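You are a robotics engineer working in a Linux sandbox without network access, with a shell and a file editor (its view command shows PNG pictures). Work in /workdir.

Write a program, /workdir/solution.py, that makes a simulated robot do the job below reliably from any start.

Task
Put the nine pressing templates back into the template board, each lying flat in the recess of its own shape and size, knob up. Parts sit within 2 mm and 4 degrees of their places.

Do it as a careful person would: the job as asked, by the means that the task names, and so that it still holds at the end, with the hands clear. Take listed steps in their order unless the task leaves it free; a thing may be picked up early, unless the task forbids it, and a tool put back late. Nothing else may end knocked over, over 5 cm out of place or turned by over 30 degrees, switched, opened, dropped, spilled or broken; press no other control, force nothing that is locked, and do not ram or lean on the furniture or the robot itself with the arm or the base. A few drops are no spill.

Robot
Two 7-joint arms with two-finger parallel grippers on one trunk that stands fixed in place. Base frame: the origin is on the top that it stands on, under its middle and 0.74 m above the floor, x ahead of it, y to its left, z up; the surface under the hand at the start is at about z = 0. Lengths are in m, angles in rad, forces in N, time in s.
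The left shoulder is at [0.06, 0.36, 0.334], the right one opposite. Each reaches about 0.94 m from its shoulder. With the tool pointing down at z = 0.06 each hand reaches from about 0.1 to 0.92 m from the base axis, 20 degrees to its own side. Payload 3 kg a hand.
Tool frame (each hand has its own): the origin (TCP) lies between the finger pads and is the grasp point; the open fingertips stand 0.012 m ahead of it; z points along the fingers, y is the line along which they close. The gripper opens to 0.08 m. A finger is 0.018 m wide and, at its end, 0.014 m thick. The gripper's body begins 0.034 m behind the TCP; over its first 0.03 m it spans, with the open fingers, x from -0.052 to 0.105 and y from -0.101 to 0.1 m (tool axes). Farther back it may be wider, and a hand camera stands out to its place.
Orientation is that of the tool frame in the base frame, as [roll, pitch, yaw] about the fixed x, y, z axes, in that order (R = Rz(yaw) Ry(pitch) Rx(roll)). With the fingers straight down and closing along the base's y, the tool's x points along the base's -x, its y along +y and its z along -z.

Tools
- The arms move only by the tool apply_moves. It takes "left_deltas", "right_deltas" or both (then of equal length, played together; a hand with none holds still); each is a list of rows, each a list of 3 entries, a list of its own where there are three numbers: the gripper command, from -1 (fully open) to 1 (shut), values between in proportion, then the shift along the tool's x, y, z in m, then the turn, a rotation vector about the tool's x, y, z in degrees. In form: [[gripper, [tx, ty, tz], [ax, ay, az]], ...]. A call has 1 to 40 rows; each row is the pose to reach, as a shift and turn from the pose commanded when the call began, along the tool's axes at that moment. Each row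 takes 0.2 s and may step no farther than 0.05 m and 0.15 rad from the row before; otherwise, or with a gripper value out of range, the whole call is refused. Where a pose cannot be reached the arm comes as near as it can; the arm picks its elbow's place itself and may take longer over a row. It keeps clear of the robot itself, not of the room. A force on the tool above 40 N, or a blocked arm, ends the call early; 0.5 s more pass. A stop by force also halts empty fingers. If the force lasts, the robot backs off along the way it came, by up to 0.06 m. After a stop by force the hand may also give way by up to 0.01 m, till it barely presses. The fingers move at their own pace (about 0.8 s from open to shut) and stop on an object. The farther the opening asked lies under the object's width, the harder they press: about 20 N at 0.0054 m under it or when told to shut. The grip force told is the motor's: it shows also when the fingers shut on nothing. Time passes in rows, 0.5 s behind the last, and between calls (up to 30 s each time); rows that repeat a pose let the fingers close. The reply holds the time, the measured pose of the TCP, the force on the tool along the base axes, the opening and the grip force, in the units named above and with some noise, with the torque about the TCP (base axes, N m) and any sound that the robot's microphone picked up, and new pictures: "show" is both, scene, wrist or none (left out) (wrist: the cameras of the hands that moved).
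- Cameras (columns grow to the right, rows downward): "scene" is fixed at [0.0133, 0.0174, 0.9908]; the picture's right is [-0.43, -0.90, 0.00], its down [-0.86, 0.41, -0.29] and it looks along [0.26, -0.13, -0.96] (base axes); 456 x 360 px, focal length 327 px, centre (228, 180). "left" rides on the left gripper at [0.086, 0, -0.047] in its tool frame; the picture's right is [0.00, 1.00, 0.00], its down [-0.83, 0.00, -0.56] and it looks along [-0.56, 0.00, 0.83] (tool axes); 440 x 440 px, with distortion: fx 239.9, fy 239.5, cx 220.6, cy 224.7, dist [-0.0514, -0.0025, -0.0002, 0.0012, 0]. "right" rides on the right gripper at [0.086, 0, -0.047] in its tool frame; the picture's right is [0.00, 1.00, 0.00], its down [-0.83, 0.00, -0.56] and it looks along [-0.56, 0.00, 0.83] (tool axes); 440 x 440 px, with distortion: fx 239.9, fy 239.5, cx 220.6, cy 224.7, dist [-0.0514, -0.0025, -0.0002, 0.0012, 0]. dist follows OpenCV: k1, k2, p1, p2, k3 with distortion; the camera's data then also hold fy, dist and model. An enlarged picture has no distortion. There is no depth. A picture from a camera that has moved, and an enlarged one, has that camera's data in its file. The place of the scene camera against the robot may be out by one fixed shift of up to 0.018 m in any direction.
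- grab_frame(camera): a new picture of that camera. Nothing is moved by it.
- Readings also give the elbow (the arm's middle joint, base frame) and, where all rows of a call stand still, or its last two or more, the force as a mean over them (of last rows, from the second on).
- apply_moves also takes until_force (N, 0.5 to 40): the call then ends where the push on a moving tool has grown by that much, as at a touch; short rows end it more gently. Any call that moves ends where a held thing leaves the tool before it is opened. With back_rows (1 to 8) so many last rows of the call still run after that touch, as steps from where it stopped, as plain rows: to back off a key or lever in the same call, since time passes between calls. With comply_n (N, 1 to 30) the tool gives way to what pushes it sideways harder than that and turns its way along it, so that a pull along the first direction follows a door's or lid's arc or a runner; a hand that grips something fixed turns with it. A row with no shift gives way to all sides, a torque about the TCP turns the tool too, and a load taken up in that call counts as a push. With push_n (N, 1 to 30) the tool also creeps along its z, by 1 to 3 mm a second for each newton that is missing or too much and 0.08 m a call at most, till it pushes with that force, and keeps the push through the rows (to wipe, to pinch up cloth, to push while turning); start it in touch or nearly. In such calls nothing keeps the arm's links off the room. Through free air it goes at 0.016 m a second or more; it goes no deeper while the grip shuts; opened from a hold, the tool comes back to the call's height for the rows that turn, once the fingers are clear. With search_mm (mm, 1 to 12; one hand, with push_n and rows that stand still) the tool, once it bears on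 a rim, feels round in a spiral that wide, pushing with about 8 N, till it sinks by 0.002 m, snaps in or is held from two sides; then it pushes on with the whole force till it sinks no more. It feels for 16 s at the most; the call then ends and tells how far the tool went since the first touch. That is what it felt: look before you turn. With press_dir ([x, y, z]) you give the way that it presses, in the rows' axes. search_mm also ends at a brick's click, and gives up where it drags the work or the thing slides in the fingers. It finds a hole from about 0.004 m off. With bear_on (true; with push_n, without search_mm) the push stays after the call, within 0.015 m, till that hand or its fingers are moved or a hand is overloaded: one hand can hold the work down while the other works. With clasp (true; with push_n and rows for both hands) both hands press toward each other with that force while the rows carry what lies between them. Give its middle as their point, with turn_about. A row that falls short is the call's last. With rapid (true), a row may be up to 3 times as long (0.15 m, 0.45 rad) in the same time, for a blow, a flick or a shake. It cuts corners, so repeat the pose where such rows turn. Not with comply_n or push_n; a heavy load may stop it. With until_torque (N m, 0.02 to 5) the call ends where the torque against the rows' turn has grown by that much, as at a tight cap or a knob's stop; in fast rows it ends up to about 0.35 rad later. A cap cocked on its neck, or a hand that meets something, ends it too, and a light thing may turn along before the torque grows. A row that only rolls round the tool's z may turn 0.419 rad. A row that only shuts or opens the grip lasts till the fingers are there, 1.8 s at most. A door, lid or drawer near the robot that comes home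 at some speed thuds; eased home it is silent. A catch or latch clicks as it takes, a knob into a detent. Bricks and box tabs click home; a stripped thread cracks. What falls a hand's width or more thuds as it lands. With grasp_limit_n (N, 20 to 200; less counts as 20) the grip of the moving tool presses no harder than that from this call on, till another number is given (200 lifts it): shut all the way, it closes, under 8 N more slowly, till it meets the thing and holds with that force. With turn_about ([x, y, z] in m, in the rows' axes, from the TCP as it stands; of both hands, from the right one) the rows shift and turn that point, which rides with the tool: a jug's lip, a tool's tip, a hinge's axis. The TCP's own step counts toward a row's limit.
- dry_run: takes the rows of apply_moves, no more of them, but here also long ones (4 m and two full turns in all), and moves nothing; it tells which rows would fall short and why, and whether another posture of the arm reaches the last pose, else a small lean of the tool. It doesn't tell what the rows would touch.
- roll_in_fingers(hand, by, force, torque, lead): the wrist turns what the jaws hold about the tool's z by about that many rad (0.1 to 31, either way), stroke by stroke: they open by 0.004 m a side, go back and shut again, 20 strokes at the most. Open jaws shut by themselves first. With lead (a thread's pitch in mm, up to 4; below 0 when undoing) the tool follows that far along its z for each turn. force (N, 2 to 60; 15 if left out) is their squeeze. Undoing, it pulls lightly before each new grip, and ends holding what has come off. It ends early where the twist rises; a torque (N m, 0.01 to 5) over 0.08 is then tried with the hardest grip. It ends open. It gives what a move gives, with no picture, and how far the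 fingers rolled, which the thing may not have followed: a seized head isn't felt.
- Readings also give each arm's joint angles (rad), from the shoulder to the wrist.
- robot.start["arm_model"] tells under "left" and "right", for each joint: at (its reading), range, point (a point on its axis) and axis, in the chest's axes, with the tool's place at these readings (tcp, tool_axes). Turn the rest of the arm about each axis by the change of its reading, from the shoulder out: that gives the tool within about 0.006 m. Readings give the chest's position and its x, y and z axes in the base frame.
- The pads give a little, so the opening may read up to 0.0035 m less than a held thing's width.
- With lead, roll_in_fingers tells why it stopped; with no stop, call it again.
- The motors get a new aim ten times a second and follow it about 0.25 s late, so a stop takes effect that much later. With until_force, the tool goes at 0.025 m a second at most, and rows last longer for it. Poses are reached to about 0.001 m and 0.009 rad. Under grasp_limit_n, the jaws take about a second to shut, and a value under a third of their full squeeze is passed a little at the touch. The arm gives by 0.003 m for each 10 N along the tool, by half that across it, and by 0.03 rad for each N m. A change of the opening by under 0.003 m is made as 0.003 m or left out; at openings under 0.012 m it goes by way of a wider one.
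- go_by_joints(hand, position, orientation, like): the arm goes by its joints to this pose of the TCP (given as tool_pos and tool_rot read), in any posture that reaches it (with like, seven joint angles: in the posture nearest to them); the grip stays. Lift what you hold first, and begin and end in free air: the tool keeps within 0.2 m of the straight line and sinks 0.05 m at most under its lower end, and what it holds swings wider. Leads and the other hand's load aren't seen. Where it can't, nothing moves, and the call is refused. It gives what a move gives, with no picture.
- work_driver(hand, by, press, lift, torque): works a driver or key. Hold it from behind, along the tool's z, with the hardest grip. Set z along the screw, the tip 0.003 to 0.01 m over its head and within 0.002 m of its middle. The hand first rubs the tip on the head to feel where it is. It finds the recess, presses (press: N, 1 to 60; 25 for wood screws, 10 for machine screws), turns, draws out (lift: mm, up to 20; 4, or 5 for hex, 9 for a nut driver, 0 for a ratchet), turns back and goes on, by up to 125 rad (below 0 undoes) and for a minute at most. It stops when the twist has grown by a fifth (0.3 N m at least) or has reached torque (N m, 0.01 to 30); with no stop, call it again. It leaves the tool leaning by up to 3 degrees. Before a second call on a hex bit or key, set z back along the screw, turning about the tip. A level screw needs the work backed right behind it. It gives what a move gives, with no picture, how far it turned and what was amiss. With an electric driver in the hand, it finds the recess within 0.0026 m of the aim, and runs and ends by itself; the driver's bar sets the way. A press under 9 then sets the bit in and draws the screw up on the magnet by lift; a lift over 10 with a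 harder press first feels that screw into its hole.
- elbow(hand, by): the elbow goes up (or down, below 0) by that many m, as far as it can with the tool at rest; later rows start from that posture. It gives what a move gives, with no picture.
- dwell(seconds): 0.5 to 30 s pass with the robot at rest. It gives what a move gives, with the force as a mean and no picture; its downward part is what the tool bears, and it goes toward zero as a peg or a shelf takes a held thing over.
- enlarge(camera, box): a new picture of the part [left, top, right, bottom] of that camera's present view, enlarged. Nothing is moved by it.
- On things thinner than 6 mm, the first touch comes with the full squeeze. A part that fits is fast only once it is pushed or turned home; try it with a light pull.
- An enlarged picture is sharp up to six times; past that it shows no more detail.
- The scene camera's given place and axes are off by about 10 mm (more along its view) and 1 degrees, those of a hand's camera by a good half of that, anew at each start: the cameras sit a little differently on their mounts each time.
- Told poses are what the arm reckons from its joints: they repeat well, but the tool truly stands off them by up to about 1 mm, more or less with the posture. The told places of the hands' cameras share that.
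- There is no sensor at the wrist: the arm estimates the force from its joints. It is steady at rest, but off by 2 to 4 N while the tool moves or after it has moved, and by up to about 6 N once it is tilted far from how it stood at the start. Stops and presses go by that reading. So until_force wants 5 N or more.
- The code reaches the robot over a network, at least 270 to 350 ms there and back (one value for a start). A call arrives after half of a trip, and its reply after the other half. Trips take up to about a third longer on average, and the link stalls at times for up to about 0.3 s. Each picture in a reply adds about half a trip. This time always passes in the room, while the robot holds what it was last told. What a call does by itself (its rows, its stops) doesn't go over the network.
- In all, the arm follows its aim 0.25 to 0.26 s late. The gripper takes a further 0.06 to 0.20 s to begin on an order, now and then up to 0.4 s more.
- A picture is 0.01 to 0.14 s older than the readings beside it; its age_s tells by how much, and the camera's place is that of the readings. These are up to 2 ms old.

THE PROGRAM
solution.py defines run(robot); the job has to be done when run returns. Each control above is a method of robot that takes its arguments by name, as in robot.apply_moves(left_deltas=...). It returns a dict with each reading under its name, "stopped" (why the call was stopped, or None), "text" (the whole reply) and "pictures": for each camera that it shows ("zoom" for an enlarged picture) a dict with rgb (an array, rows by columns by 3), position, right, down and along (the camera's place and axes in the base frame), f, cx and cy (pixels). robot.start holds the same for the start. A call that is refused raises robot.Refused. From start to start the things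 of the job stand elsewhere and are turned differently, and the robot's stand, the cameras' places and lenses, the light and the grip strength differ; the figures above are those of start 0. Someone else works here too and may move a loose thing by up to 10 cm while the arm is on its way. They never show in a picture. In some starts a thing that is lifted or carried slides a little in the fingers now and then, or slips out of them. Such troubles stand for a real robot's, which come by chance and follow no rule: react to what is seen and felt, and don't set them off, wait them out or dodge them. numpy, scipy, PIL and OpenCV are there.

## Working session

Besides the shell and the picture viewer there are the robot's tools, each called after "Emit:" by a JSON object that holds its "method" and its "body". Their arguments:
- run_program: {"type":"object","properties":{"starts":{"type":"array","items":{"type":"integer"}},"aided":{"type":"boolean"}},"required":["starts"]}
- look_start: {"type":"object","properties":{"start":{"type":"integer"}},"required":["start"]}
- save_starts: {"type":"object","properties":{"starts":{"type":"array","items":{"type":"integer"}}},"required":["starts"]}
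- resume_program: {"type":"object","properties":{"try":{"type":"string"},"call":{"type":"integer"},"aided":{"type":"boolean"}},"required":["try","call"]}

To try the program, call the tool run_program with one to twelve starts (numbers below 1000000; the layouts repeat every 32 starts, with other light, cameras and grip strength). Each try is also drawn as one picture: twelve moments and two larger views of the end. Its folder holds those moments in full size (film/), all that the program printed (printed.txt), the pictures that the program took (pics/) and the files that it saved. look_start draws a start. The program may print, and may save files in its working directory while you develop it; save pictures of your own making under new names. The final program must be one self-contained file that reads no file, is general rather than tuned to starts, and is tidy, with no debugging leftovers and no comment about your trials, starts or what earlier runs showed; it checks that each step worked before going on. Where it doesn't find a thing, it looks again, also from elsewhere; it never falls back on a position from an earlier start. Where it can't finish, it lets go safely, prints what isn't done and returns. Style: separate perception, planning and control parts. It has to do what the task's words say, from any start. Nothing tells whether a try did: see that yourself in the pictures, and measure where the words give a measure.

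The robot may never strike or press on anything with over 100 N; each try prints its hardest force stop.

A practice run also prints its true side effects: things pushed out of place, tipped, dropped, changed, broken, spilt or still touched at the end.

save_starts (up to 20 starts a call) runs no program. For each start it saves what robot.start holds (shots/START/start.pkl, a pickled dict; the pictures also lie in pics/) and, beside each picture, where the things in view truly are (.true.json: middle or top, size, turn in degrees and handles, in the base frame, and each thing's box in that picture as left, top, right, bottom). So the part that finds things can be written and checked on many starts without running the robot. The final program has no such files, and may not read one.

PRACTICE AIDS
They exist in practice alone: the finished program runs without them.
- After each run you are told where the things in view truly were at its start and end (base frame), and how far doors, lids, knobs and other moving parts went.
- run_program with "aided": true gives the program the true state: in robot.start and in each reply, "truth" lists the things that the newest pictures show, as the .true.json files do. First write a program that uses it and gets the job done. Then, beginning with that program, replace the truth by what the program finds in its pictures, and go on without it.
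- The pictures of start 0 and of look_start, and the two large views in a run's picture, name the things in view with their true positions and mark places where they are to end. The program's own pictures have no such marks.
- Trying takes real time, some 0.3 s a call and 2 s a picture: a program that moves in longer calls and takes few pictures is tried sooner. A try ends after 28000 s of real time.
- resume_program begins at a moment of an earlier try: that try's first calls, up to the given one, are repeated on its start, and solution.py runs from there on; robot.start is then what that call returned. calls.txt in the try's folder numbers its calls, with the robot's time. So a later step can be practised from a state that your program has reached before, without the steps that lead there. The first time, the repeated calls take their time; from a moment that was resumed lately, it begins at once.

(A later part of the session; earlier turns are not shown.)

```bash
cd /workdir && cat parts/30_survey.py parts/50_control.py
```

```text
# ---------------------------------------------------------------------------
# Perception: a hand camera's mount
# ---------------------------------------------------------------------------

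MOUNT_LEEWAY = np.array([0.006, 0.006, 0.006, 0.012, 0.012, 0.012])
ARM_NOISE = np.array([0.0004, 0.0004, 0.0004, 0.0012, 0.0012, 0.0012])


def calibrate_mount(sightings):
    """A camera's true pose in the frame that it is told to have, and the board's pose.
    `sightings` holds (view, free fit of the board in that view)."""
    seen = [(view.told_pose, inverse(fit.pose) @ view.pose, np.linalg.cholesky(fit.information).T)
            for view, fit in sightings]
    first = sightings[0][1].pose

    def unpack(values):
        mount = from_step(values[:6] * MOUNT_LEEWAY)
        board = flat_pose(*(first[:2, 3] + 0.1 * values[6:8]), BOARD_HEIGHT + 0.001 * values[8],
                          yaw_of(first) + values[9])
        return mount, board, values[10:].reshape(-1, 6) * ARM_NOISE

    def errors(values):
        mount, board, slips = unpack(values)
        misfits = [weights @ to_step(camera @ inverse(told @ mount @ from_step(slip)) @ board)
                   for (told, camera, weights), slip in zip(seen, slips)]
        return np.concatenate(misfits + [values])

    solution = least_squares(errors, np.zeros(10 + 6 * len(seen)), loss="soft_l1", f_scale=2.0)
    return unpack(solution.x)[:2]


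# ---------------------------------------------------------------------------
# Perception: the heights of the things around
# ---------------------------------------------------------------------------

ROOM_GRID = Grid.around((0.35, -0.1), (0.65, 1.0), 0.01)
UNSEEN_HEIGHT = 0.28


def near_shoulders(grid):
    return np.hypot(grid.points()[..., 0] - 0.06, np.abs(grid.points()[..., 1]) - 0.36) < 0.22


def plane_warp(view, partner, z):
    """The homography from one view's pixels to another's by way of a level plane."""
    pixels = np.array([(0, 0), (1, 0), (1, 1), (0, 1)]) * 100.0 + view.centre - 50
    rays = view.rays(pixels)
    points = view.position + rays * (z - view.position[2]) / rays[:, 2:]
    return cv2.getPerspectiveTransform(pixels.astype(np.float32),
                                       partner.project(points).astype(np.float32))


def stereo_heights(view, partners):
    """For each pixel the height at which it best matches nearby views; nan where that is unsure."""
    def window(values):
        return cv2.blur(values, (7, 7))

    def shades(source):
        return np.log(source.rgb.mean(2) + 20.0) - 4.5

    def blocked(source):
        return cv2.dilate(np.pad(source.hidden[1:-1, 1:-1], 1, constant_values=1), np.ones((9, 9)))

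    def warped(image, warp, outside):
        return cv2.warpPerspective(image, warp, tuple(view.size), borderValue=outside,
                                   flags=cv2.INTER_LINEAR | cv2.WARP_INVERSE_MAP)

    own = shades(view)
    mean = window(own)
    contrast = np.sqrt(np.maximum(window(own * own) - mean * mean, 1e-5))
    others = [(partner, shades(partner), blocked(partner)) for partner in partners]
    nearness = np.linspace(1 / 1.5, 1 / 0.13, 120)
    scores = np.empty((len(nearness),) + own.shape, np.float32)
    for score, z in zip(scores, view.position[2] - 1 / nearness):
        score[:] = 1.0
        for partner, image, unusable in others:
            warp = plane_warp(view, partner, z)
            other = warped(image, warp, 0.0)
            other_mean = window(other)
            other_contrast = np.sqrt(np.maximum(window(other * other) - other_mean ** 2, 1e-5))
            match = ((window(own * other) - mean * other_mean)
                     / (0.5 * (contrast ** 2 + other_contrast ** 2)))
            np.minimum(score, np.where(warped(unusable, warp, 1), -1.0, match), out=score)

    best = scores.argmax(0).clip(1, len(nearness) - 2)[None]
    before, top, after = (np.take_along_axis(scores, best + k, 0)[0] for k in (-1, 0, 1))
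    steps = best[0] + np.clip(0.5 * (after - before) / np.maximum(2 * top - before - after, 1e-6),
                              -1, 1)
    for k in range(-4, 5):
        np.put_along_axis(scores, (best + k).clip(0, len(nearness) - 1), -1.0, 0)
    sure = ((top > 0.7) & (1 - scores.max(0) > 2.0 * (1 - top) + 0.03) & (contrast > 0.025)
            & (np.minimum(before, after) > 0) & (blocked(view) == 0))
    steps = np.where(sure, 8 * steps, -1).astype(np.int16)
    steps = cv2.filterSpeckles(steps, -1, 40, 8)[0]
    heights = view.position[2] - 1 / np.interp(steps / 8, np.arange(len(nearness)), nearness)
    return np.where(steps >= 0, heights, np.nan)


def disc(radius):
    return cv2.getStructuringElement(cv2.MORPH_ELLIPSE, (2 * radius + 1,) * 2)


def map_heights(stereo_views, is_known):
    """Heights on ROOM_GRID from (view, its stereo heights). `is_known` tells the points that
    belong to things modelled otherwise. What no view shows counts as high."""
    measured = np.zeros(ROOM_GRID.shape, np.float32)
    seen = near_shoulders(ROOM_GRID)
    ground = np.dstack([ROOM_GRID.points(), np.zeros(ROOM_GRID.shape)])
    for view, heights in stereo_views:
        pixels = np.argwhere(np.nan_to_num(heights) > 0.02)
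        rays = view.rays(pixels[:, ::-1].astype(float))
        points = view.position + rays * (heights[tuple(pixels.T)] - view.position[2])[:, None] / rays[:, 2:]
        index = np.round(ROOM_GRID.index(points)).astype(int)
        keep = ((index >= 0) & (index < ROOM_GRID.shape)).all(1) & ~is_known(points)
        counts, tops = np.zeros(ROOM_GRID.shape), np.zeros_like(measured)
        np.add.at(counts, tuple(index[keep].T), 1)
        np.maximum.at(tops, tuple(index[keep].T), points[keep, 2])
        measured = np.maximum(measured, tops * (counts >= 4))
        tall = np.zeros_like(view.hidden)
        tall[tuple(pixels[keep & (points[:, 2] > 0.04)].T)] = 1
        seen |= view.shows(view.project(ground), cv2.morphologyEx(tall, cv2.MORPH_CLOSE, disc(20)))
    measured = cv2.morphologyEx(measured, cv2.MORPH_CLOSE, disc(2))
    unseen = cv2.morphologyEx((~seen & (measured == 0)).astype(np.uint8), cv2.MORPH_OPEN, disc(4))
    return np.where(unseen, UNSEEN_HEIGHT, measured)


def map_bare_table(views, grid, samples):
    """Which cells of a grid look like the table does at some sample points."""
    colours, shown = zip(*(view.from_above(grid, 0.0) for view in views))
    masked = np.ma.masked_array(colours, ~np.array(shown)[..., None].repeat(3, -1))
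    colours = np.ma.median(masked, 0).filled(0.0)
    index = np.round(grid.index(samples)).astype(int).clip(0, np.array(grid.shape) - 1)
    table = np.median(colours[tuple(index.T)], 0)
    lightness = colours[..., 2].astype(np.float32)
    smooth = cv2.morphologyEx(lightness, cv2.MORPH_GRADIENT, disc(1)) < 0.15
    return (smooth & (np.linalg.norm(colours[..., :2] - table[:2], axis=-1) < 0.06)
            & (np.abs(lightness - table[2]) < 0.6))


# ---------------------------------------------------------------------------
# Control
# ---------------------------------------------------------------------------

FULL_OPENING = 0.08
KNOB_OPENING = 0.038
TOUCH_FORCE = 8.0


class Setback(Exception):
    """A step didn't work out."""


class Balk(Setback):
    """The robot can't make a move from the posture chosen."""


class Arms:
    """The robot's moves and its latest readings."""

    def __init__(self, robot):
        self.robot, self.readings = robot, robot.start
        self.grips = dict.fromkeys(HANDS, -1.0)

    def call(self, name, **arguments):
        """Returns why the call was stopped, if it was."""
        try:
            self.readings = getattr(self.robot, name)(**arguments)
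        except self.robot.Refused as refusal:
            raise Balk(f"{name} was refused: {refusal}") from None
        return self.readings["stopped"]

    def tool(self, hand):
        rotation = Rotation.from_euler("xyz", self.readings[hand + "_tool_rot"]).as_matrix()
        return make_pose(rotation, self.readings[hand + "_tool_pos"])

    def joints(self, hand):
        return np.array(self.readings[hand + "_joint angles"], float)

    def opening(self, hand):
        return float(self.readings[hand + "_gripper_width"])

    def holds_knob(self, hand):
        return KNOB_RADIUS < self.opening(hand) < 2 * KNOB_RADIUS + 0.003

    def row(self, hand, step):
        return [self.grips[hand], step[:3].tolist(), np.degrees(step[3:]).tolist()]

    def rows(self, hand, target, pace):
        step = to_step(inverse(self.tool(hand)) @ target)
        count = math.ceil(max(np.linalg.norm(step[:3]) / pace, np.linalg.norm(step[3:]) / 0.1, 1))
        return [self.row(hand, step * share) for share in np.linspace(0, 1, min(count, 38) + 1)[1:]]

    def can_reach(self, hand, targets):
        rows = [self.row(hand, to_step(inverse(self.tool(hand)) @ target)) for target in targets]
        try:
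            return "every row is in reach" in self.robot.dry_run(**{hand + "_deltas": rows})["text"]
        except self.robot.Refused:
            return False

    def move(self, hand, target, pace=0.015, **options):
        """A straight move, by `pace` metres a row. Returns why it was stopped, if it was."""
        rows = self.rows(hand, target, pace)
        return self.call("apply_moves", **{hand + "_deltas": rows + rows[-1:]}, show="none",
                         **options)

    def move_exactly(self, hand, target):
        """A straight move through free air, with corrections of what is left over."""
        for _ in range(4):
            stopped = self.move(hand, target)
            if stopped:
                raise Setback(f"the move was stopped: {stopped}")
            if is_near(self.tool(hand), target, 0.0004, 0.006):
                return
        if not is_near(self.tool(hand), target, 0.0015, 0.02):
            raise Balk("the hand didn't get to its place")

    def swing(self, hand, joints):
        """A move in joint space."""
        pose = tool_pose(hand, joints)
        stopped = self.call("go_by_joints", hand=hand, position=pose[:3, 3].tolist(),
                            orientation=Rotation.from_matrix(pose[:3, :3]).as_euler("xyz").tolist(),
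                            like=joints.tolist())
        if stopped:
            raise Setback(f"the move was stopped: {stopped}")

    def set_opening(self, hand, opening):
        grip = 1 - 2 * opening / FULL_OPENING
        if grip != self.grips[hand]:
            self.grips[hand] = grip
            self.call("apply_moves", **{hand + "_deltas": [self.row(hand, np.zeros(6))]},
                      show="none")

    def feel_in(self, hand):
        """Feel round for a recess while pressing down."""
        rows = [self.row(hand, np.zeros(6))] * 3
        down = self.tool(hand)[:3, :3].T @ (0.0, 0.0, -1.0)
        self.call("apply_moves", **{hand + "_deltas": rows}, show="none", push_n=TOUCH_FORCE,
                  search_mm=4, press_dir=down.tolist())

    def rest(self):
        self.call("dwell", seconds=0.6)


class Cameras:
    """The robot's pictures, as views with what is known of each camera applied."""

    def __init__(self, arms):
        self.arms = arms
        self.mounts = {}
        self.whole_pictures = {camera: [] for camera in HANDS}
        self.greys = {camera: np.zeros(3) for camera in HANDS}

    def scene(self):
        view = View(self.arms.robot.grab_frame(camera="scene")["pictures"]["scene"])
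        view.grey = find_grey([view.rgb])
        return view

    def shoot(self, hand, centre=None, radius=None):
        """A hand camera's whole picture, or the part that shows a ball about a point."""
        self.arms.rest()
        box = self.box(hand, centre, radius)
        picture = self.arms.robot.enlarge(camera=hand, box=box)["pictures"]["zoom"]
        view = View(picture, self.arms.tool(hand), self.arms.opening(hand))
        if centre is None and hand not in self.mounts:
            self.whole_pictures[hand].append(view.rgb)
            self.greys[hand] = find_grey(self.whole_pictures[hand])
        return self.adjusted(hand, view)

    def box(self, hand, centre, radius):
        lens = self.arms.robot.start["pictures"][hand]
        size = np.array(lens["rgb"].shape[1::-1])
        if centre is None:
            return [0, 0, *size.tolist()]
        camera = self.arms.tool(hand) @ HAND_CAMERA @ self.mounts.get(hand, np.eye(4))
        local = moved(inverse(camera), centre)
        scale = lens["f"] / max(local[2], 0.02)
        half = int(np.clip(radius * scale, size.min() / 12 + 1, size.min() / 2))
        middle = np.clip(local[:2] * scale + (lens["cx"], lens["cy"]), half, size - half).astype(int)
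        return np.r_[middle - half, middle + half].tolist()

    def adjusted(self, hand, view):
        view.pose = view.told_pose @ self.mounts.get(hand, np.eye(4))
        view.grey = self.greys[hand]
        solids = [moved(view.tool, points) for points in gripper_solids(view.opening)]
        view.hidden = view.silhouette(solids, 0.0012 if hand in self.mounts else 0.007)
        return view
```

```bash
cd /workdir && cat parts/40_planning.py
```

```text
# ---------------------------------------------------------------------------
# Planning: the arms' kinematics and bulk
# ---------------------------------------------------------------------------

SHOULDERS = {"right": np.array([0.06, -0.36, 0.334]), "left": np.array([0.06, 0.36, 0.334])}
JOINT_SIGNS = {"right": np.ones(7), "left": np.array([-1.0, 1, -1, 1, -1, 1, -1])}
JOINT_LOW = np.array([-2.862, -1.727, -2.862, 0.5, -2.862, -0.575, -3.647])
JOINT_HIGH = np.array([2.862, 1.727, 2.862, 3.036, 2.862, 3.124, 2.076])
JOINT_MARGIN = 0.04
UPPER_ARM = np.array([0.0825, 0.0, 0.316])
FOREARM = np.array([-0.0825, 0.0, 0.384])
WRIST_TO_TCP = np.array([-0.088, 0.0, 0.207])

# Spheres (x, y, z, radius) about the shoulder, the elbow, the wrist and the TCP.
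UPPER_ARM_SPHERES = np.array([(0, 0, 0.11, 0.062), (0, 0, 0.19, 0.062), (0.04, 0, 0.27, 0.062)])
ELBOW_SPHERES = np.array([(0, 0.05, 0, 0.06), (0, -0.05, 0, 0.06), (-0.07, 0, 0.08, 0.062),
                          (-0.0825, 0, 0.16, 0.06)])
WRIST_SPHERES = np.array([(0, side * y, z, r) for side in (-1, 1) for y, z, r in
                          ((0.045, -0.15, 0.05), (0.06, -0.08, 0.045), (0.05, 0, 0.055))])
HAND_SPHERES = np.array(
    [(0, 0, -0.25, 0.045), (0, 0, -0.19, 0.047), (0, 0, -0.13, 0.047), (0, 0, -0.066, 0.032),
     (-0.03, 0, -0.06, 0.022), (0.05, 0, -0.075, 0.025), (0.084, 0, -0.056, 0.024)]
    + [(x, side * y, z, r) for side in (-1, 1) for x, y, z, r in
       ((0.045, 0.045, -0.13, 0.028), (0, 0.035, -0.066, 0.032), (0, 0.07, -0.066, 0.032),
        (0, 0.085, -0.052, 0.019), (0, 0.034, -0.02, 0.016), (0, 0.026, 0.002, 0.010))])
NO_SPHERES = np.zeros((0, 4))
WRIST_START = len(UPPER_ARM_SPHERES) + len(ELBOW_SPHERES)
HAND_START = WRIST_START + len(WRIST_SPHERES)

# Upright cylinders (x, y, radius, top): the camera's post and the feet of the arms.
COLUMNS = np.array([(-0.03, 0, 0.055, 0.16), (-0.045, 0, 0.025, 1.1)]
                   + [(x, y, r, top) for y in (-0.36, 0.36) for x, r, top in
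                      ((0.06, 0.062, 0.38), (0.057, 0.078, 0.13), (0.0, 0.1, 0.07))])


def arm_frames(hand, joints):
    """The rotations after each joint, and the places of shoulder, elbow, wrist and TCP."""
    angles = np.asarray(joints) * JOINT_SIGNS[hand]
    turns = [rot_z(angles[..., 0])]
    for k in range(1, 7):
        turns.append(turns[-1] @ (rot_y if k % 2 else rot_z)(angles[..., k]))
    elbow = SHOULDERS[hand] + turns[2] @ UPPER_ARM
    wrist = elbow + turns[3] @ FOREARM
    tcp = wrist + turns[5] @ WRIST_TO_TCP
    return turns, (np.broadcast_to(SHOULDERS[hand], tcp.shape), elbow, wrist, tcp)


def tool_pose(hand, joints):
    turns, places = arm_frames(hand, joints)
    return make_pose(turns[6], places[3])


def arm_spheres(hand, joints, load=NO_SPHERES):
    """Centres and radii of the spheres of an arm and of what its hand carries."""
    turns, places = arm_frames(hand, joints)
    links = (UPPER_ARM_SPHERES, ELBOW_SPHERES, WRIST_SPHERES, np.r_[HAND_SPHERES, load])
    centres = [place[..., None, :] + spheres[:, :3] @ np.swapaxes(turns[k], -1, -2)
               for k, place, spheres in zip((2, 3, 4, 6), places, links)]
    return np.concatenate(centres, -2), np.concatenate(links)[:, 3]


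def shoulder_spheres(hand, joints):
    """Centres of the two ends of the shoulder's housing, whose radius is that of the upper arm."""
    turns, places = arm_frames(hand, joints)
    return places[0][..., None, :] + np.array([[-0.065], [0.065]]) * turns[0][..., None, :, 1]


def within_limits(joints):
    return ((joints > JOINT_LOW + JOINT_MARGIN) & (joints < JOINT_HIGH - JOINT_MARGIN)).all(-1)


def postures(hand, pose):
    """Joint angles that put the tool at a pose, for a sweep of the last joint."""
    q7 = np.arange(JOINT_LOW[6], JOINT_HIGH[6], 0.025) * JOINT_SIGNS[hand][6]
    flange = pose[:3, :3] @ rot_z(-q7)
    reach = pose[:3, 3] - flange @ WRIST_TO_TCP - SHOULDERS[hand]
    upper, fore = np.linalg.norm(UPPER_ARM), np.linalg.norm(FOREARM)
    with np.errstate(invalid="ignore", divide="ignore"):
        q4 = (np.arccos(((reach ** 2).sum(1) - upper ** 2 - fore ** 2) / (2 * upper * fore))
              + np.arctan2(UPPER_ARM[0], UPPER_ARM[2]) - np.arctan2(FOREARM[0], FOREARM[2]))
        in_forearm = rot_y(-q4) @ UPPER_ARM + FOREARM
        in_flange = np.einsum("nji,nj->ni", flange, reach)
        twist = np.arcsin(-in_flange[:, 1] / in_forearm[:, 0])
    found = []
    for q5 in (twist, np.pi - twist):
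        q6 = (np.arctan2(in_forearm[:, 0] * np.cos(q5), in_forearm[:, 2])
              - np.arctan2(in_flange[:, 0], in_flange[:, 2]))
        arm = flange @ rot_y(-q6) @ rot_z(-q5) @ rot_y(-q4)
        for sign in (1, -1):
            found.append(np.c_[np.arctan2(sign * arm[:, 1, 2], sign * arm[:, 0, 2]),
                               sign * np.arccos(np.clip(arm[:, 2, 2], -1, 1)),
                               np.arctan2(sign * arm[:, 2, 1], -sign * arm[:, 2, 0]),
                               q4, q5, q6, q7])
    middle = (JOINT_LOW + JOINT_HIGH) / 2
    joints = wrapped(np.concatenate(found) * JOINT_SIGNS[hand] - middle) + middle
    return joints[within_limits(joints)]


def awkwardness(joints):
    """A cost for postures that are twisted or close to a joint's limit."""
    margins = np.minimum(joints - JOINT_LOW, JOINT_HIGH - joints)
    return (((1 - ramp(margins, 0.0, 0.3)) ** 2).sum(-1) * 1.2
            + joints ** 2 @ (0.05, 0.02, 0.08, 0.0, 0.15, 0.0, 0.0))


def column_gaps(points):
    """Distances from points to the nearest of the robot's columns."""
    across = np.hypot(points[..., :1] - COLUMNS[:, 0], points[..., 1:2] - COLUMNS[:, 1])
    across, above = across - COLUMNS[:, 2], points[..., 2:] - COLUMNS[:, 3]
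    return np.where(above > 0, np.hypot(np.maximum(across, 0), above), across).min(-1)


def load_spheres(template, grip):
    """Spheres in the tool frame that hold a template with the pose `grip` in that frame."""
    rim = np.r_[template.outline, (template.outline + np.roll(template.outline, 1, 0)) / 2]
    return at_height(moved(grip, at_height(rim * 0.9, 0.004)), 0.008)


# ---------------------------------------------------------------------------
# Planning: clearances and routes
# ---------------------------------------------------------------------------

# Gaps to: things measured by stereo; the table, the board and the knobs; the robot itself.
LEAST_GAPS = np.array([0.005, 0.002, 0.003])
TRAVEL_GAPS = np.array([0.03, 0.03, 0.03])
EASY_GAPS = np.array([0.05, 0.008, 0.05])


def other_hand(hand):
    return HANDS[1 - HANDS.index(hand)]


class Room:
    """What an arm has to keep clear of."""

    def __init__(self):
        self.joints = {}          # hand -> its arm's joint angles
        self.resting = {}         # hand -> its arm's joint angles while the other arm moves
        self.board = None
        self.knobs = np.zeros((0, 3))
        self.balked = []          # (hand, joint angles) that the robot couldn't work from
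        self.field = None
        self.set_heights(np.where(near_shoulders(ROOM_GRID), 0.0, UNSEEN_HEIGHT))

    def set_heights(self, heights):
        levels = np.arange(0.0, 0.55, ROOM_GRID.cell)
        solid = heights[..., None] > levels
        self.field = (ndimage.distance_transform_edt(~solid) - 0.5) * ROOM_GRID.cell

    def distance_to_things(self, points):
        index = np.concatenate([ROOM_GRID.index(points), points[..., 2:] / ROOM_GRID.cell], -1)
        return ndimage.map_coordinates(self.field, np.moveaxis(index, -1, 0), order=1,
                                       mode="nearest")

    def distance_to_work(self, points):
        distances = points[..., 2]
        if self.board is not None:
            beyond = moved(inverse(self.board), points)
            beyond[..., :2] = np.abs(beyond[..., :2]) - BOARD_OUTLINE.max(0)
            distances = np.minimum(distances, np.linalg.norm(np.maximum(beyond, 0), axis=-1))
        if len(self.knobs):
            to_knobs = cdist(points.reshape(-1, 3), self.knobs).min(1) - 1.3 * KNOB_RADIUS
            distances = np.minimum(distances, to_knobs.reshape(distances.shape))
        return distances

    def distance_to_other_arm(self, hand, points):
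        other = other_hand(hand)
        centres, radii = arm_spheres(other, self.resting[other])
        centres = np.r_[centres, shoulder_spheres(other, self.resting[other])]
        radii = np.r_[radii, radii[0], radii[0]]
        return (cdist(points.reshape(-1, 3), centres) - radii).min(1).reshape(points.shape[:-1])

    def hand_gaps(self, pose):
        """The three gaps of a hand alone."""
        centres = moved(pose, HAND_SPHERES[:, :3])
        distances = (self.distance_to_things(centres), self.distance_to_work(centres),
                     column_gaps(centres))
        return (distances - HAND_SPHERES[:, 3]).min(1)

    def gaps(self, hand, joints, load=NO_SPHERES):
        """The three gaps for each of many postures."""
        centres, radii = arm_spheres(hand, joints, load)
        robot = self.distance_to_other_arm(hand, centres) - 0.015
        own = np.concatenate([shoulder_spheres(hand, joints), centres[:, :2]], 1)
        outer = centres[:, WRIST_START:]
        to_own = np.linalg.norm(outer[:, :, None] - own[:, None], axis=-1).min(2) - radii[0]
        to_own[:, :HAND_START - WRIST_START] += 0.04   # the joints' limits keep the forearm off
        robot[:, WRIST_START:] = np.minimum.reduce([robot[:, WRIST_START:], to_own,
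                                                    column_gaps(outer)])
        robot[:, 2:WRIST_START] = np.minimum(robot[:, 2:WRIST_START],
                                             column_gaps(centres[:, 2:WRIST_START]))
        distances = (self.distance_to_things(centres), self.distance_to_work(centres), robot)
        return (distances - radii).min(2).T

    def costs(self, hand, joints, load=NO_SPHERES):
        """How bad it is to stand in each of many postures; infinite where there is no room."""
        gaps = self.gaps(hand, joints, load)
        costs = awkwardness(joints) + (1 - ramp(gaps, 0.0, EASY_GAPS)) ** 2 @ (4.0, 1.0, 3.0)
        for balked_hand, balked in self.balked:
            if balked_hand == hand:
                costs += 4.0 * np.exp(-((joints - balked) ** 2).sum(1) / 0.25)
        return np.where((gaps > LEAST_GAPS).all(1), costs, np.inf)


@dataclass
class Stance:
    """A posture from which a hand does something, and what it costs."""
    cost: float
    joints: np.ndarray = None


def cheapest(joints, costs):
    if not len(costs) or np.isinf(costs.min()):
        return Stance(np.inf)
    return Stance(costs.min(), joints[costs.argmin()])


def likely_postures(room, hand, pose):
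    """A thinned set of the less awkward postures for a pose."""
    if (room.hand_gaps(pose) < LEAST_GAPS).any():
        return np.zeros((0, 7))
    joints = postures(hand, pose)
    joints = joints[np.argsort(awkwardness(joints))]
    ranks = np.unique((np.linspace(0, 1, 40) ** 2 * (len(joints) - 1)).astype(int))
    return joints[ranks] if len(joints) else joints


def stance_at(room, hand, pose):
    """The best posture for a pose, with some regard to the way there."""
    joints = likely_postures(room, hand, pose)
    if not len(joints):
        return Stance(np.inf)
    way = np.abs(joints - room.joints[hand]).max(1)
    return cheapest(joints, room.costs(hand, joints) + 0.2 * way)


def stance_above(room, hand, pose):
    """The best posture HOVER above a pose from which the tool can go straight down to it."""
    low = likely_postures(room, hand, pose)
    high = postures(hand, raised(pose, HOVER)) if len(low) else low
    if not len(high):
        return Stance(np.inf)
    apart = cdist(low, high, "chebyshev")
    high = high[(apart + 0.3 * awkwardness(high)).argmin(1)]
    change = np.abs(high - low).max(1)
    costs = room.costs(hand, np.r_[low, high]).reshape(2, -1)
    return cheapest(high, np.where(change < 0.9, (0.6, 0.4) @ costs + change ** 2, np.inf))


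def plan_route(room, hand, goal, load=NO_SPHERES):
    """Postures that lead to a goal with a clear, straight way in joint space between each two."""
    ends = np.array([room.joints[hand], goal])
    end_places = arm_frames(hand, ends)[1][3]
    end_gaps = room.gaps(hand, ends, load)
    end_gaps -= 0.15 * np.abs(end_gaps) + 0.001

    def clear(joints):
        turns, places = arm_frames(hand, joints)
        away = cdist(places[3], end_places)[:, :, None]
        away = away + 0.05 * cdist(joints, ends, "chebyshev")[:, :, None]
        needed = np.minimum((end_gaps + 0.12 * np.maximum(away - 0.05, 0)).min(1), TRAVEL_GAPS)
        return (room.gaps(hand, joints, load) > needed).all(1) & (turns[6][:, 2, 2] < -0.3)

    def line(start, end):
        return np.linspace(start, end, 3 + int(np.abs(end - start).max() / 0.03))

    nodes = ends
    random = np.random.default_rng(len(room.balked))
    for spread in (0.0, 0.1, 0.3, 0.6, 1.0):
        if spread:
            extra = route_samples(hand, ends, spread, random)
            nodes = np.r_[nodes, extra[clear(extra)]]
        path = lazy_shortest_path(cdist(nodes, nodes) + 0.5,
                                  lambda a, b: clear(line(nodes[a], nodes[b])).all())
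        if path:
            return [stop for a, b in zip(path, path[1:]) for stop in stops(nodes[a], nodes[b])]
    return None


def route_samples(hand, ends, spread, random):
    """Postures near the straight way between two: raised, and scattered in joint space."""
    samples = []
    for joints in np.linspace(*ends, 7):
        for height in np.array([0.4, 1.0]) * spread ** 0.5 * 0.35:
            higher = postures(hand, raised(tool_pose(hand, joints), height))
            samples += list(higher[np.argsort(np.linalg.norm(higher - joints, axis=1))[:1]])
    seeds = np.r_[ends, np.reshape(samples, (-1, 7))]
    scattered = seeds[random.integers(len(seeds), size=40)] + random.normal(0, spread, (40, 7))
    samples = np.r_[seeds[2:], scattered]
    return samples[within_limits(samples)]


def lazy_shortest_path(lengths, is_open, checks=250):
    """The shortest path from node 0 to node 1, testing only the edges that it would use."""
    tested = set()
    while len(tested) < checks:
        distances, before = dijkstra(lengths, indices=0, return_predecessors=True)
        if np.isinf(distances[1]):
            break
        path = [1]
        while path[0] != 0:
            path.insert(0, before[path[0]])
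        for a, b in zip(path, path[1:]):
            if (a, b) not in tested:
                tested.add((a, b))
                if not is_open(a, b):
                    lengths[a, b] = lengths[b, a] = np.inf
                    break
        else:
            return path
    return None


def stops(start, end):
    """A straight way in joint space, cut into pieces over which the tool swings little."""
    pieces = math.ceil((np.abs(end - start) / (1.1, 0.9, 1.1, 1.1, 1.6, 1.4, 2.8)).max() + 1e-9)
    return list(np.linspace(start, end, pieces + 1)[1:])


# ---------------------------------------------------------------------------
# Planning: viewpoints, grasps and transfers
# ---------------------------------------------------------------------------

HOVER = 0.065
GRASP_HEIGHT = 0.0215
FINGERS_DOWN = np.diag([-1.0, 1.0, -1.0])
GRASP_YAWS = np.arange(36) * 2 * np.pi / 36
# Ways to take a knob: (lean about the closing line, offset along the tool's x, cost).
GRASP_STYLES = ((0.0, 0.0, 0.0), (0.25, 0.0, 0.8), (-0.2, 0.0, 1.2), (-0.36, 0.004, 2.5))
HAND_COSTS = {"right": 0.0, "left": 1.0}
REGRASP_COST = 2.0


def camera_pose(position, target, roll):
    """A camera at a position that looks at a target, rolled about its line of sight."""
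    along = np.subtract(target, position) / np.linalg.norm(np.subtract(target, position))
    down = rot_z(roll)[:, 0]
    right = np.cross(down, along) / np.linalg.norm(np.cross(down, along))
    return make_pose(np.c_[right, np.cross(along, right), along], position)


def viewing_stance(room, hand, target, offset, rolls=GRASP_YAWS[::2]):
    """The best posture in which a hand's camera looks at a target from about a given offset."""
    outward = np.r_[target[:2] - SHOULDERS[hand][:2], 0.0]
    outward /= np.linalg.norm(outward)
    best = Stance(np.inf)
    for shift, rise in ((0, 0), (-0.07, 0), (0.07, 0), (0, 0.08), (-0.15, 0.04), (0.14, 0.08),
                        (-0.26, 0.08), (-0.4, 0.12)):
        detour = 12 * math.hypot(shift, rise)
        if detour < best.cost:
            position = target + offset + shift * outward + (0.0, 0.0, rise)
            for roll in rolls:
                pose = camera_pose(position, target, roll) @ inverse(HAND_CAMERA)
                stance = stance_at(room, hand, pose)
                if stance.cost + detour < best.cost:
                    best = Stance(stance.cost + detour, stance.joints)
    return best


def parking_stance(room, hand):
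    """A posture high up and turned outward, out of the other arm's way."""
    turn = rot_z(math.copysign(0.55, SHOULDERS[hand][1]))
    return stance_at(room, hand, make_pose(turn @ FINGERS_DOWN,
                                           SHOULDERS[hand] + turn @ (0.38, 0.0, 0.11)))


def grasp_pose(yaw, style):
    """The tool's pose in a template's frame."""
    lean, offset, _ = style
    return (make_pose(rot_z(yaw) @ FINGERS_DOWN @ rot_y(lean), (0.0, 0.0, GRASP_HEIGHT))
            @ make_pose(None, (offset, 0.0, 0.0)))


def grasp_costs(room, hand, pose, style):
    """For each grasp yaw, the cost of taking or leaving a template at a pose."""
    costs = [stance_above(room, hand, pose @ grasp_pose(yaw, style)).cost for yaw in GRASP_YAWS]
    return np.array(costs) + (style[2] + HAND_COSTS[hand]) / 2


@dataclass
class Transfer:
    """How to take a template, and where to leave it: at `spot` on the table, else in its seat."""
    cost: float
    hand: str = None
    grasp: np.ndarray = None
    spot: np.ndarray = None


def plan_transfer(room, pose, seat, spots):
    """The best way to bring a template to its seat, or to a spot from which that is easier."""
    best, picks = Transfer(np.inf), []
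    for style in GRASP_STYLES:
        for hand in HANDS:
            if style[2] + HAND_COSTS[hand] < best.cost:
                pick = grasp_costs(room, hand, pose, style)
                if np.isfinite(pick).any():
                    picks.append((hand, style, pick))
                    total = pick + grasp_costs(room, hand, seat, style)
                    if total.min() < best.cost:
                        best = Transfer(total.min(), hand,
                                        grasp_pose(GRASP_YAWS[total.argmin()], style))
    picks.sort(key=lambda option: option[2].min())
    if picks and picks[0][2].min() + REGRASP_COST + 1.0 < best.cost:
        best = min(best, plan_regrasp(room, picks[:2], seat, spots), key=lambda way: way.cost)
    return best


def plan_regrasp(room, picks, seat, spots):
    """The best first step of a transfer in two, by way of one of the spots."""
    def by_turn(first, second):
        """Entry [turn, yaw]: one grasp yaw at two places, the second turned by whole steps."""
        return np.array([first + np.roll(second, -turn) for turn in range(len(first))])

    upright = GRASP_STYLES[0]
    places = {hand: grasp_costs(room, hand, seat, upright) for hand in HANDS}
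    finisher = min(HANDS, key=lambda hand: places[hand].min())
    best = Transfer(np.inf)
    for spot in spots:
        again = grasp_costs(room, finisher, spot, upright)
        rest = by_turn(places[finisher], again).min(1)
        for hand, style, pick in picks:
            if rest.min() + pick.min() + REGRASP_COST < best.cost:
                same = hand == finisher and style == upright
                leave = again if same else grasp_costs(room, hand, spot, style)
                total = by_turn(pick, leave) + rest[:, None] + REGRASP_COST
                turn, yaw = np.unravel_index(total.argmin(), total.shape)
                if total.min() < best.cost:
                    best = Transfer(total.min(), hand, grasp_pose(GRASP_YAWS[yaw], style),
                                    spot @ make_pose(rot_z(GRASP_YAWS[turn])))
    return best
```

```bash
cd /workdir && cat parts/60_job.py
```

```text
# ---------------------------------------------------------------------------
# The job
# ---------------------------------------------------------------------------

SURVEY_HEIGHT = 0.44
STEREO_BASE = 0.05
SPOT_RADIUS = 0.05
ATTEMPTS = 7
ROUNDS = 3


@dataclass
class Load:
    """A template in a hand."""
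    hand: str
    template: Template
    grip: np.ndarray          # its pose in the tool frame
    origin: np.ndarray        # where it was taken from
    spot: np.ndarray = None   # where on the table it is to go, if not into its recess
    misses: int = 0


class Job:
    def __init__(self, robot):
        self.arms = Arms(robot)
        self.cameras = Cameras(self.arms)
        self.room = Room()
        self.loose = {}           # template -> its pose, for those that lie about and are found
        self.seated = set()
        self.load = None
        self.parked = set()
        self.stations = []        # points of the table that the survey looks down on
        self.table_grid, self.bare = None, None

    # -- the whole --

    def run(self):
        self.clear_view()
        self.survey()
        for _ in range(ROUNDS):
            for template in self.order():
                self.put_back(template)
            self.check_board()
            if len(self.seated) == len(TEMPLATES):
                break

    def order(self):
        """Those lying on the board first, then each hand's share, the easy ones first."""
        def rank(template):
            if template not in self.loose:
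                return 4, 0.0
            transfer = self.plan(template, [])
            if self.loose[template][2, 3] > PLATE_THICKNESS:
                return 0, transfer.cost
            return (3 if transfer.hand is None else 1 + HANDS.index(transfer.hand)), transfer.cost

        return sorted((template for template in TEMPLATES if template not in self.seated), key=rank)

    def put_back(self, template):
        for _ in range(ATTEMPTS):
            try:
                if self.load is None:
                    if template not in self.loose and not self.find(template):
                        return
                    if template not in self.seated:
                        self.fetch(template)
                if self.load is not None:
                    self.insert() if self.load.spot is None else self.set_down()
                if template in self.seated:
                    print(f"{template.name}: in its recess")
                    return
            except Setback as setback:
                print(f"{template.name}: {setback}")
                self.recover()
        self.free_hand()

    def recover(self):
        """Notice a lost load, and get the hands off the table."""
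        if self.load is not None and not self.arms.holds_knob(self.load.hand):
            print(f"{self.load.template.name}: it has left the fingers")
            self.load = None
        for hand in set(HANDS) - self.parked:
            if self.load is None:
                self.arms.set_opening(hand, KNOB_OPENING)
            tool = self.arms.tool(hand)
            if tool[2, 3] < GRASP_HEIGHT + HOVER - 0.01:
                self.arms.move(hand, raised(tool, GRASP_HEIGHT + HOVER + 0.01 - tool[2, 3]))

    def free_hand(self):
        """Lay down what is held: where it came from, else on any free spot."""
        if self.load is not None:
            for spot in [self.load.origin] + self.free_spots(self.load.hand):
                try:
                    self.load.spot = spot
                    self.set_down()
                except Setback:
                    self.recover()
                if self.load is None:
                    return

    def finish(self):
        """Let go, take the hands away and tell what is left."""
        for step in (self.recover, self.free_hand, *(lambda h=hand: self.park(h) for hand in HANDS)):
            try:
                step()
            except Setback as setback:
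                print(f"while clearing the hands: {setback}")
        left = [template.name for template in TEMPLATES if template not in self.seated]
        print("Not done: " + ", ".join(left) if left else "All nine templates are in their recesses.")

    # -- getting about --

    def update_room(self, without=None):
        self.room.joints = {hand: self.arms.joints(hand) for hand in HANDS}
        poses = [pose for template, pose in self.loose.items() if template is not without]
        poses += [self.room.board @ template.seat for template in self.seated]
        self.room.knobs = np.reshape([moved(pose, (0, 0, KNOB_TOP - KNOB_RADIUS))
                                      for pose in poses], (-1, 3))

    def travel(self, hand, stance):
        """Bring an arm into a stance, the other one being out of the way."""
        if stance.joints is None:
            raise Setback("there is no room for the hand")
        if other_hand(hand) not in self.parked:
            self.park(other_hand(hand))
        self.parked.discard(hand)
        self.follow_route(hand, stance.joints)

    def follow_route(self, hand, goal):
        self.update_room()
        load = NO_SPHERES if self.load is None else load_spheres(self.load.template, self.load.grip)
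        try:
            route = plan_route(self.room, hand, goal, load)
            if route is None:
                raise Balk("no route was found")
            for joints in route:
                self.arms.swing(hand, joints)
        except Balk:
            self.room.balked.append((hand, goal))
            raise
        finally:
            self.update_room()

    def park(self, hand):
        for attempt in range(3):
            if hand not in self.parked:
                self.update_room()
                stance = parking_stance(self.room, hand)
                try:
                    if stance.joints is None:
                        raise Setback("there is no room to park")
                    self.follow_route(hand, stance.joints)
                    self.parked.add(hand)
                except Balk:
                    if attempt == 2:
                        raise
                finally:
                    self.room.resting[hand] = self.arms.joints(hand)

    def clear_view(self):
        """Lift both hands above whatever may stand on the table, then park them."""
        for hand in HANDS:
            tool = self.arms.tool(hand)
            self.arms.move(hand, raised(tool, max(UNSEEN_HEIGHT + 0.1 - tool[2, 3], 0.0)), pace=0.03)
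        self.room.resting = {hand: self.arms.joints(hand) for hand in HANDS}
        for hand in reversed(HANDS):
            self.park(hand)

    def go_and_look(self, target, offset, hands=HANDS, rolls=GRASP_YAWS[::2]):
        """Point one of the hands' cameras at a target; returns that hand, or None."""
        for _ in range(2):
            self.update_room()
            stances = {hand: viewing_stance(self.room, hand, target, np.array(offset), rolls)
                       for hand in hands}
            hand = min(hands, key=lambda hand: stances[hand].cost + 2.0 * (hand in self.parked))
            try:
                self.travel(hand, stances[hand])
                return hand
            except Setback as setback:
                print(f"on the way to a viewpoint: {setback}")
        return None

    # -- looking --

    def board_model(self, extra=()):
        return BoardModel(self.seated, list(self.loose.items()) + list(extra))

    def survey(self):
        """Find the board, map the things around it, and find the templates."""
        hand = HANDS[0]
        board = self.first_sight_of_board(hand)
        self.stations = [np.r_[board[:2, 3] + (x, y), 0.0] for x, ys in
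                         ((0.06, (0.28, 0.0, -0.28)), (-0.14, (-0.28, 0.0, 0.28))) for y in ys]
        groups = [self.stereo_views(hand) for station in self.stations
                  if self.go_and_look(station, (0.0, 0.0, SURVEY_HEIGHT), [hand])]
        views = [group[0] for group in groups]
        self.room.board = board
        self.calibrate(hand, [view for group in groups for view in group[::2]])
        stereo = [(group[0], stereo_heights(*(lambda g: (g[0], g[1:]))(
            [self.cameras.adjusted(hand, view) for view in group]))) for group in groups]
        self.room.set_heights(map_heights(stereo, self.is_known))
        self.calibrate(hand, views + self.views_round_board(hand))
        views = [self.cameras.adjusted(hand, view) for view in views]
        self.table_grid = Grid.around(self.room.board[:2, 3] - (0.05, 0.0), (0.4, 0.55), 0.0025)
        for template in TEMPLATES:
            self.search(template, views, self.table_grid)
        self.room.set_heights(map_heights(stereo, self.is_known))
        samples = [pose[:2, 3] + circle(0.05, 8) for pose in self.loose.values()]
        self.bare = map_bare_table(views, self.table_grid, np.concatenate(
            samples + [moved(self.room.board, at_height(1.15 * BOARD_OUTLINE, 0.0))[:, :2]]))

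    def first_sight_of_board(self, hand):
        grid = Grid.around((0.4, 0.0), (0.5, 0.9), 0.004)
        fit = search_board(BoardModel(), self.cameras.scene(), grid)
        for y in (-0.2, -0.5, 0.1, 0.4):
            if fit is None and self.go_and_look(np.array([0.38, y, 0.0]), (0, 0, 0.5), [hand]):
                fit = search_board(BoardModel(), self.cameras.shoot(hand), grid)
        if fit is None:
            raise Setback("the board wasn't found")
        return flat_pose(*fit.pose[:2, 3], BOARD_HEIGHT, yaw_of(fit.pose))

    def stereo_views(self, hand):
        """Three pictures, from here and from two places close by."""
        start, views = self.arms.tool(hand), [self.cameras.shoot(hand)]
        outward = np.r_[start[:2, 3] - SHOULDERS[hand][:2], 0.0]
        outward *= math.copysign(STEREO_BASE, 0.45 - np.linalg.norm(outward)) / np.linalg.norm(outward)
        for turn in (-0.7, 0.7):
            self.arms.move(hand, make_pose(None, rot_z(turn) @ outward) @ start, pace=0.03)
            views.append(self.cameras.shoot(hand))
        return views

    def is_known(self, points):
        """Which points belong to the robot, the board or a template."""
        on_board = moved(inverse(self.room.board), points)
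        known = ((np.abs(on_board[:, :2]) < BOARD_OUTLINE.max(0) + 0.012).all(1)
                 & (on_board[:, 2] < 0.03))
        for pose in self.loose.values():
            known |= (np.linalg.norm(points[:, :2] - pose[:2, 3], axis=1) < 0.025) & (points[:, 2] < 0.05)
        for shoulder in SHOULDERS.values():
            known |= (np.linalg.norm(points[:, :2] - shoulder[:2], axis=1) < 0.16) & (points[:, 2] > 0.12)
        return known | (column_gaps(points) < 0.03)

    def views_round_board(self, hand):
        """Close pictures of the board, with the camera placed and rolled in different ways."""
        views, middle = [], self.room.board[:3, 3]
        facing = math.atan2(*(middle - SHOULDERS[hand])[1::-1])
        for offset, roll in (((-0.03, 0.1, 0.23), -1.0), ((-0.14, 0.0, 0.2), 0.0),
                             ((-0.03, -0.1, 0.23), 1.0)):
            if self.go_and_look(middle, offset, [hand], facing + roll + np.array([0.0, -0.3, 0.3])):
                views.append(self.cameras.shoot(hand))
        return views

    def calibrate(self, hand, views):
        """Work out from pictures of the board how a hand's camera sits, and where the board is."""
        model, sightings = self.board_model(), []
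        grid = Grid.around(self.room.board[:2, 3], 0.33, 0.004)
        for view in nearest_views(views, self.room.board[:3, 3], 6):
            fit = search_board(model, self.cameras.adjusted(hand, view), grid)
            if fit is not None:
                sightings.append((view, fit_pose(model, [view], fit.pose, FREE, CLOSE_SEARCH)))
        if len(sightings) < 2:
            raise Setback(f"the {hand} hand's camera doesn't see enough of the board")
        self.cameras.mounts[hand], self.room.board = calibrate_mount(sightings)

    def search(self, template, views, grid):
        """Look for a template on the table and on the board, and note where it is."""
        on_board = Grid.around(self.room.board[:2, 3], 0.2, grid.cell)
        fits = (search_template(template, views, grid, 0.0)
                + search_template(template, views, on_board, BOARD_HEIGHT - 0.002))
        fits = [fit for fit in fits
                if self.room.distance_to_things(moved(fit.pose, [(0.0, 0.0, 0.07)]))[0] > 0.005]
        if fits:
            self.loose[template] = max(fits, key=lambda fit: fit.support).pose
        return bool(fits)

    def find(self, template):
        """Look for a template below the hand that was used last, then all over the table."""
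        hands = [hand for hand in HANDS if hand in self.cameras.mounts]
        here = self.arms.tool(min(hands, key=lambda hand: hand in self.parked))[:3, 3] * (1, 1, 0)
        stations = sorted(self.stations, key=lambda station: np.linalg.norm(station - here))
        sights = [(here, (0.0, 0.0, 0.3))] + [(station, offset) for offset in
                                              ((0.0, 0.0, 0.36), (-0.1, 0.1, 0.3)) for station in stations]
        for target, offset in sights:
            hand = self.go_and_look(target, offset, hands)
            if hand and self.search(template, [self.cameras.shoot(hand)],
                                    Grid.around(target, 0.32, 0.002)):
                return True
        print(f"{template.name}: not found")
        return False

    def sight_board(self, hand, view, extra=()):
        """The board's pose as a close picture shows it."""
        model = self.board_model(extra)
        fit = fit_pose(model, [view], self.room.board, (0.01, 0.01, 0.002, 0.004, 0.004, 0.05),
                       WIDE_SEARCH[1:])
        if fit.support < 0.5 or fit.count < 30:
            fit = search_board(model, self.cameras.shoot(hand),
                               Grid.around(self.room.board[:2, 3], 0.33, 0.003))
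            if fit is not None:
                self.room.board = flat_pose(*fit.pose[:2, 3], self.room.board[2, 3], yaw_of(fit.pose))
            raise Setback("the board isn't seen where it was")
        self.room.board = flat_pose(*fit.pose[:2, 3], self.room.board[2, 3], yaw_of(fit.pose))
        return fit.pose

    def check_board(self):
        """Look at the whole board from two sides, and strike off what isn't seen in its recess."""
        hands, views = [hand for hand in HANDS if hand in self.cameras.mounts], []
        for side in (-1, 1):
            hand = self.go_and_look(self.room.board[:3, 3], (-0.05, 0.09 * side, 0.24), hands)
            if hand:
                views.append(self.cameras.shoot(hand, self.room.board[:3, 3], 0.17))
        for view in views:
            fit = fit_pose(self.board_model(), [view], self.room.board, FREE, WIDE_SEARCH)
            if fit.support > 0.5:
                view.pose = self.room.board @ inverse(fit.pose) @ view.pose
        if views:
            for template in TEMPLATES:
                if is_seated(template, views, self.room.board):
                    self.seated.add(template)
                    self.loose.pop(template, None)
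                elif template in self.seated:
                    print(f"{template.name}: not seen flat in its recess")
                    self.seated.discard(template)
                    self.loose[template] = self.room.board @ template.seat

    # -- handling --

    def free_spots(self, hand, count=6):
        """Bare places on the table, well apart, where a template can be laid and taken again."""
        space = ndimage.distance_transform_edt(self.bare) * self.table_grid.cell
        points = at_height(self.table_grid.points()[::4, ::4][space[::4, ::4] > SPOT_RADIUS], 0.0)
        for pose in self.loose.values():
            points = points[np.linalg.norm(points - pose[:3, 3], axis=1) > 0.1]
        points = points[self.room.distance_to_work(points + (0, 0, 0.06)) > 0.059]
        reach = np.linalg.norm(points[:, :2] - SHOULDERS[hand][:2], axis=1)
        costs = (np.abs(reach - 0.42) + 0.3 * np.linalg.norm(points - self.room.board[:3, 3], axis=1)
                 - 2 * np.minimum(self.room.distance_to_things(points + (0, 0, 0.07)), 0.13))
        spots = []
        for point in points[np.argsort(costs)]:
            if len(spots) < count and all(np.linalg.norm(point - spot[:3, 3]) > 0.08 for spot in spots):
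                spots.append(make_pose(None, point))
        return spots

    def plan(self, template, spots):
        self.update_room(without=template)
        return plan_transfer(self.room, self.loose[template], self.room.board @ template.seat, spots)

    def fetch(self, template):
        """Go to a template, look at it closely, take it by its knob and lift it."""
        transfer = self.plan(template, self.free_spots(HANDS[0]))
        hand = transfer.hand
        if hand is None:
            raise Setback("no way to take it was found")
        if hand not in self.cameras.mounts:
            self.calibrate(hand, self.views_round_board(hand))
            self.update_room(without=template)
        expected = self.loose[template]
        stance = stance_above(self.room, hand, expected @ transfer.grasp)
        self.arms.set_opening(hand, KNOB_OPENING)
        self.travel(hand, stance)

        pose = self.sight_template(hand, template)
        if template in self.seated:
            return
        if not is_near(pose, expected, 0.012, 0.15):
            raise Setback("it doesn't lie where it was seen before")
        target = pose @ transfer.grasp
        if not self.arms.can_reach(hand, [raised(target, 0.02), target]):
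            self.room.balked.append((hand, stance.joints))
            raise Balk("the hand can't go down to it from here")
        self.arms.move_exactly(hand, raised(target, 0.02))
        stopped = self.arms.move(hand, target, pace=0.004, until_force=TOUCH_FORCE)
        if not is_near(self.arms.tool(hand), target, 0.003, 0.03):
            raise Setback(f"the hand didn't get down to the knob ({stopped})")
        self.arms.set_opening(hand, 0.0)
        if not self.arms.holds_knob(hand):
            raise Setback("the fingers didn't close on the knob")

        tool = self.arms.tool(hand)
        grip = inverse(tool) @ pose
        grip[1, 3] -= moved(grip, (0.0, 0.0, KNOB_TOP - 0.005))[1]   # the fingers centre the knob
        self.load = Load(hand, template, grip, self.loose.pop(template), transfer.spot)
        self.mark_bare(template, pose)
        self.arms.move(hand, raised(tool, HOVER), pace=0.012)
        self.sight_load(self.cameras.shoot(hand, moved(self.arms.tool(hand), grip[:3, 3]), 0.06))

    def sight_template(self, hand, template):
        """A template's pose from a close look; the notes on it are brought up to date."""
        expected = self.loose.pop(template)
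        view = self.cameras.shoot(hand, expected[:3, 3], 0.065)
        if is_near(expected, self.room.board @ template.seat, 0.008, 0.15):
            if is_seated(template, [view], self.sight_board(hand, view, [(template, expected)])):
                self.seated.add(template)
                return self.room.board @ template.seat
        fit = refit_template(template, [view], expected)
        if fit is None or fit.support < 0.75:
            view = self.cameras.shoot(hand)
            if self.search(template, [view], Grid.around(expected[:2, 3], 0.18, 0.0015)):
                found = refit_template(template, [view], self.loose.pop(template))
                fit = max(filter(None, (fit, found)), key=lambda fit: fit.support, default=None)
        if fit is None:
            raise Setback("it isn't seen where it was")
        self.loose[template] = fit.pose
        return fit.pose

    def mark_bare(self, template, pose):
        if pose[2, 3] < PLATE_THICKNESS:
            outline = moved(pose, at_height(template.outline, 0.0))
            corners = np.round(self.table_grid.index(outline)[:, ::-1]).astype(np.int32)
            footprint = cv2.fillConvexPoly(np.zeros(self.bare.shape, np.uint8), corners, 1)
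            self.bare |= cv2.dilate(footprint, disc(5)) > 0

    def sight_load(self, view):
        """Measure how the held template sits in the fingers."""
        load = self.load
        if not self.arms.holds_knob(load.hand):
            raise Setback("the fingers are empty")
        fit = fit_grip(load.template, view, load.grip)
        if fit.support > 0.5:
            load.grip = inverse(view.tool) @ fit.pose
        return fit

    def carry_above(self, pose):
        """Bring the load to HOVER above a pose; returns the stance taken."""
        load = self.load
        self.update_room()
        stance = stance_above(self.room, load.hand, pose @ inverse(load.grip))
        if stance.joints is None:
            load.spot = load.origin
        self.travel(load.hand, stance)
        return stance

    def lower(self, stance, pose, above):
        """Lower the load from a little above a pose until it touches; returns how high it stays."""
        hand, target = self.load.hand, pose @ inverse(self.load.grip)
        if not self.arms.can_reach(hand, [raised(target, above), target]):
            self.room.balked.append((hand, stance.joints))
            raise Balk("the hand can't go down from here")
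        self.arms.move_exactly(hand, raised(target, above))
        self.arms.move(hand, raised(target, -0.0015), pace=0.0015, until_force=TOUCH_FORCE)
        if not self.arms.holds_knob(hand):
            raise Setback("the fingers are empty")
        return self.arms.tool(hand)[2, 3] - target[2, 3]

    def release(self):
        """Open the fingers, note where the load lies, and draw the hand up."""
        load, tool = self.load, self.arms.tool(self.load.hand)
        self.arms.set_opening(load.hand, KNOB_OPENING)
        self.loose[load.template], self.load = tool @ load.grip, None
        self.arms.move(load.hand, raised(tool, HOVER))

    def set_down(self):
        load = self.load
        stance = self.carry_above(load.spot)
        self.sight_load(self.cameras.shoot(load.hand, moved(self.arms.tool(load.hand), load.grip[:3, 3]), 0.06))
        self.lower(stance, load.spot, 0.012)
        self.release()

    def insert(self):
        """Carry the load to its recess, line both up in one picture, lower it and look again."""
        load, hand, template = self.load, self.load.hand, self.load.template
        stance = self.carry_above(self.room.board @ template.seat)
        held = moved(self.arms.tool(hand), load.grip[:3, 3])
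        view = self.cameras.shoot(hand, held - (0.0, 0.0, HOVER / 2), 0.085)
        fit = self.sight_load(view)
        seat = self.sight_board(hand, view, [(template, fit.pose)]) @ template.seat
        height = self.lower(stance, seat, RECESS_DEPTH + 0.004)
        if height > 0.0015 and load.misses:
            self.arms.feel_in(hand)
            height = (self.arms.tool(hand) @ load.grip)[2, 3] - seat[2, 3]
        if height > 0.0015:
            load.misses += 1
            if load.misses > 2:
                load.spot = load.origin
            raise Setback(f"it stayed {1000 * height:.1f} mm above its seat")
        self.release()
        self.sight_template(hand, template)


def run(robot):
    job = Job(robot)
    try:
        job.run()
    except Setback as setback:
        print(f"Stopped early: {setback}")
    finally:
        job.finish()
```

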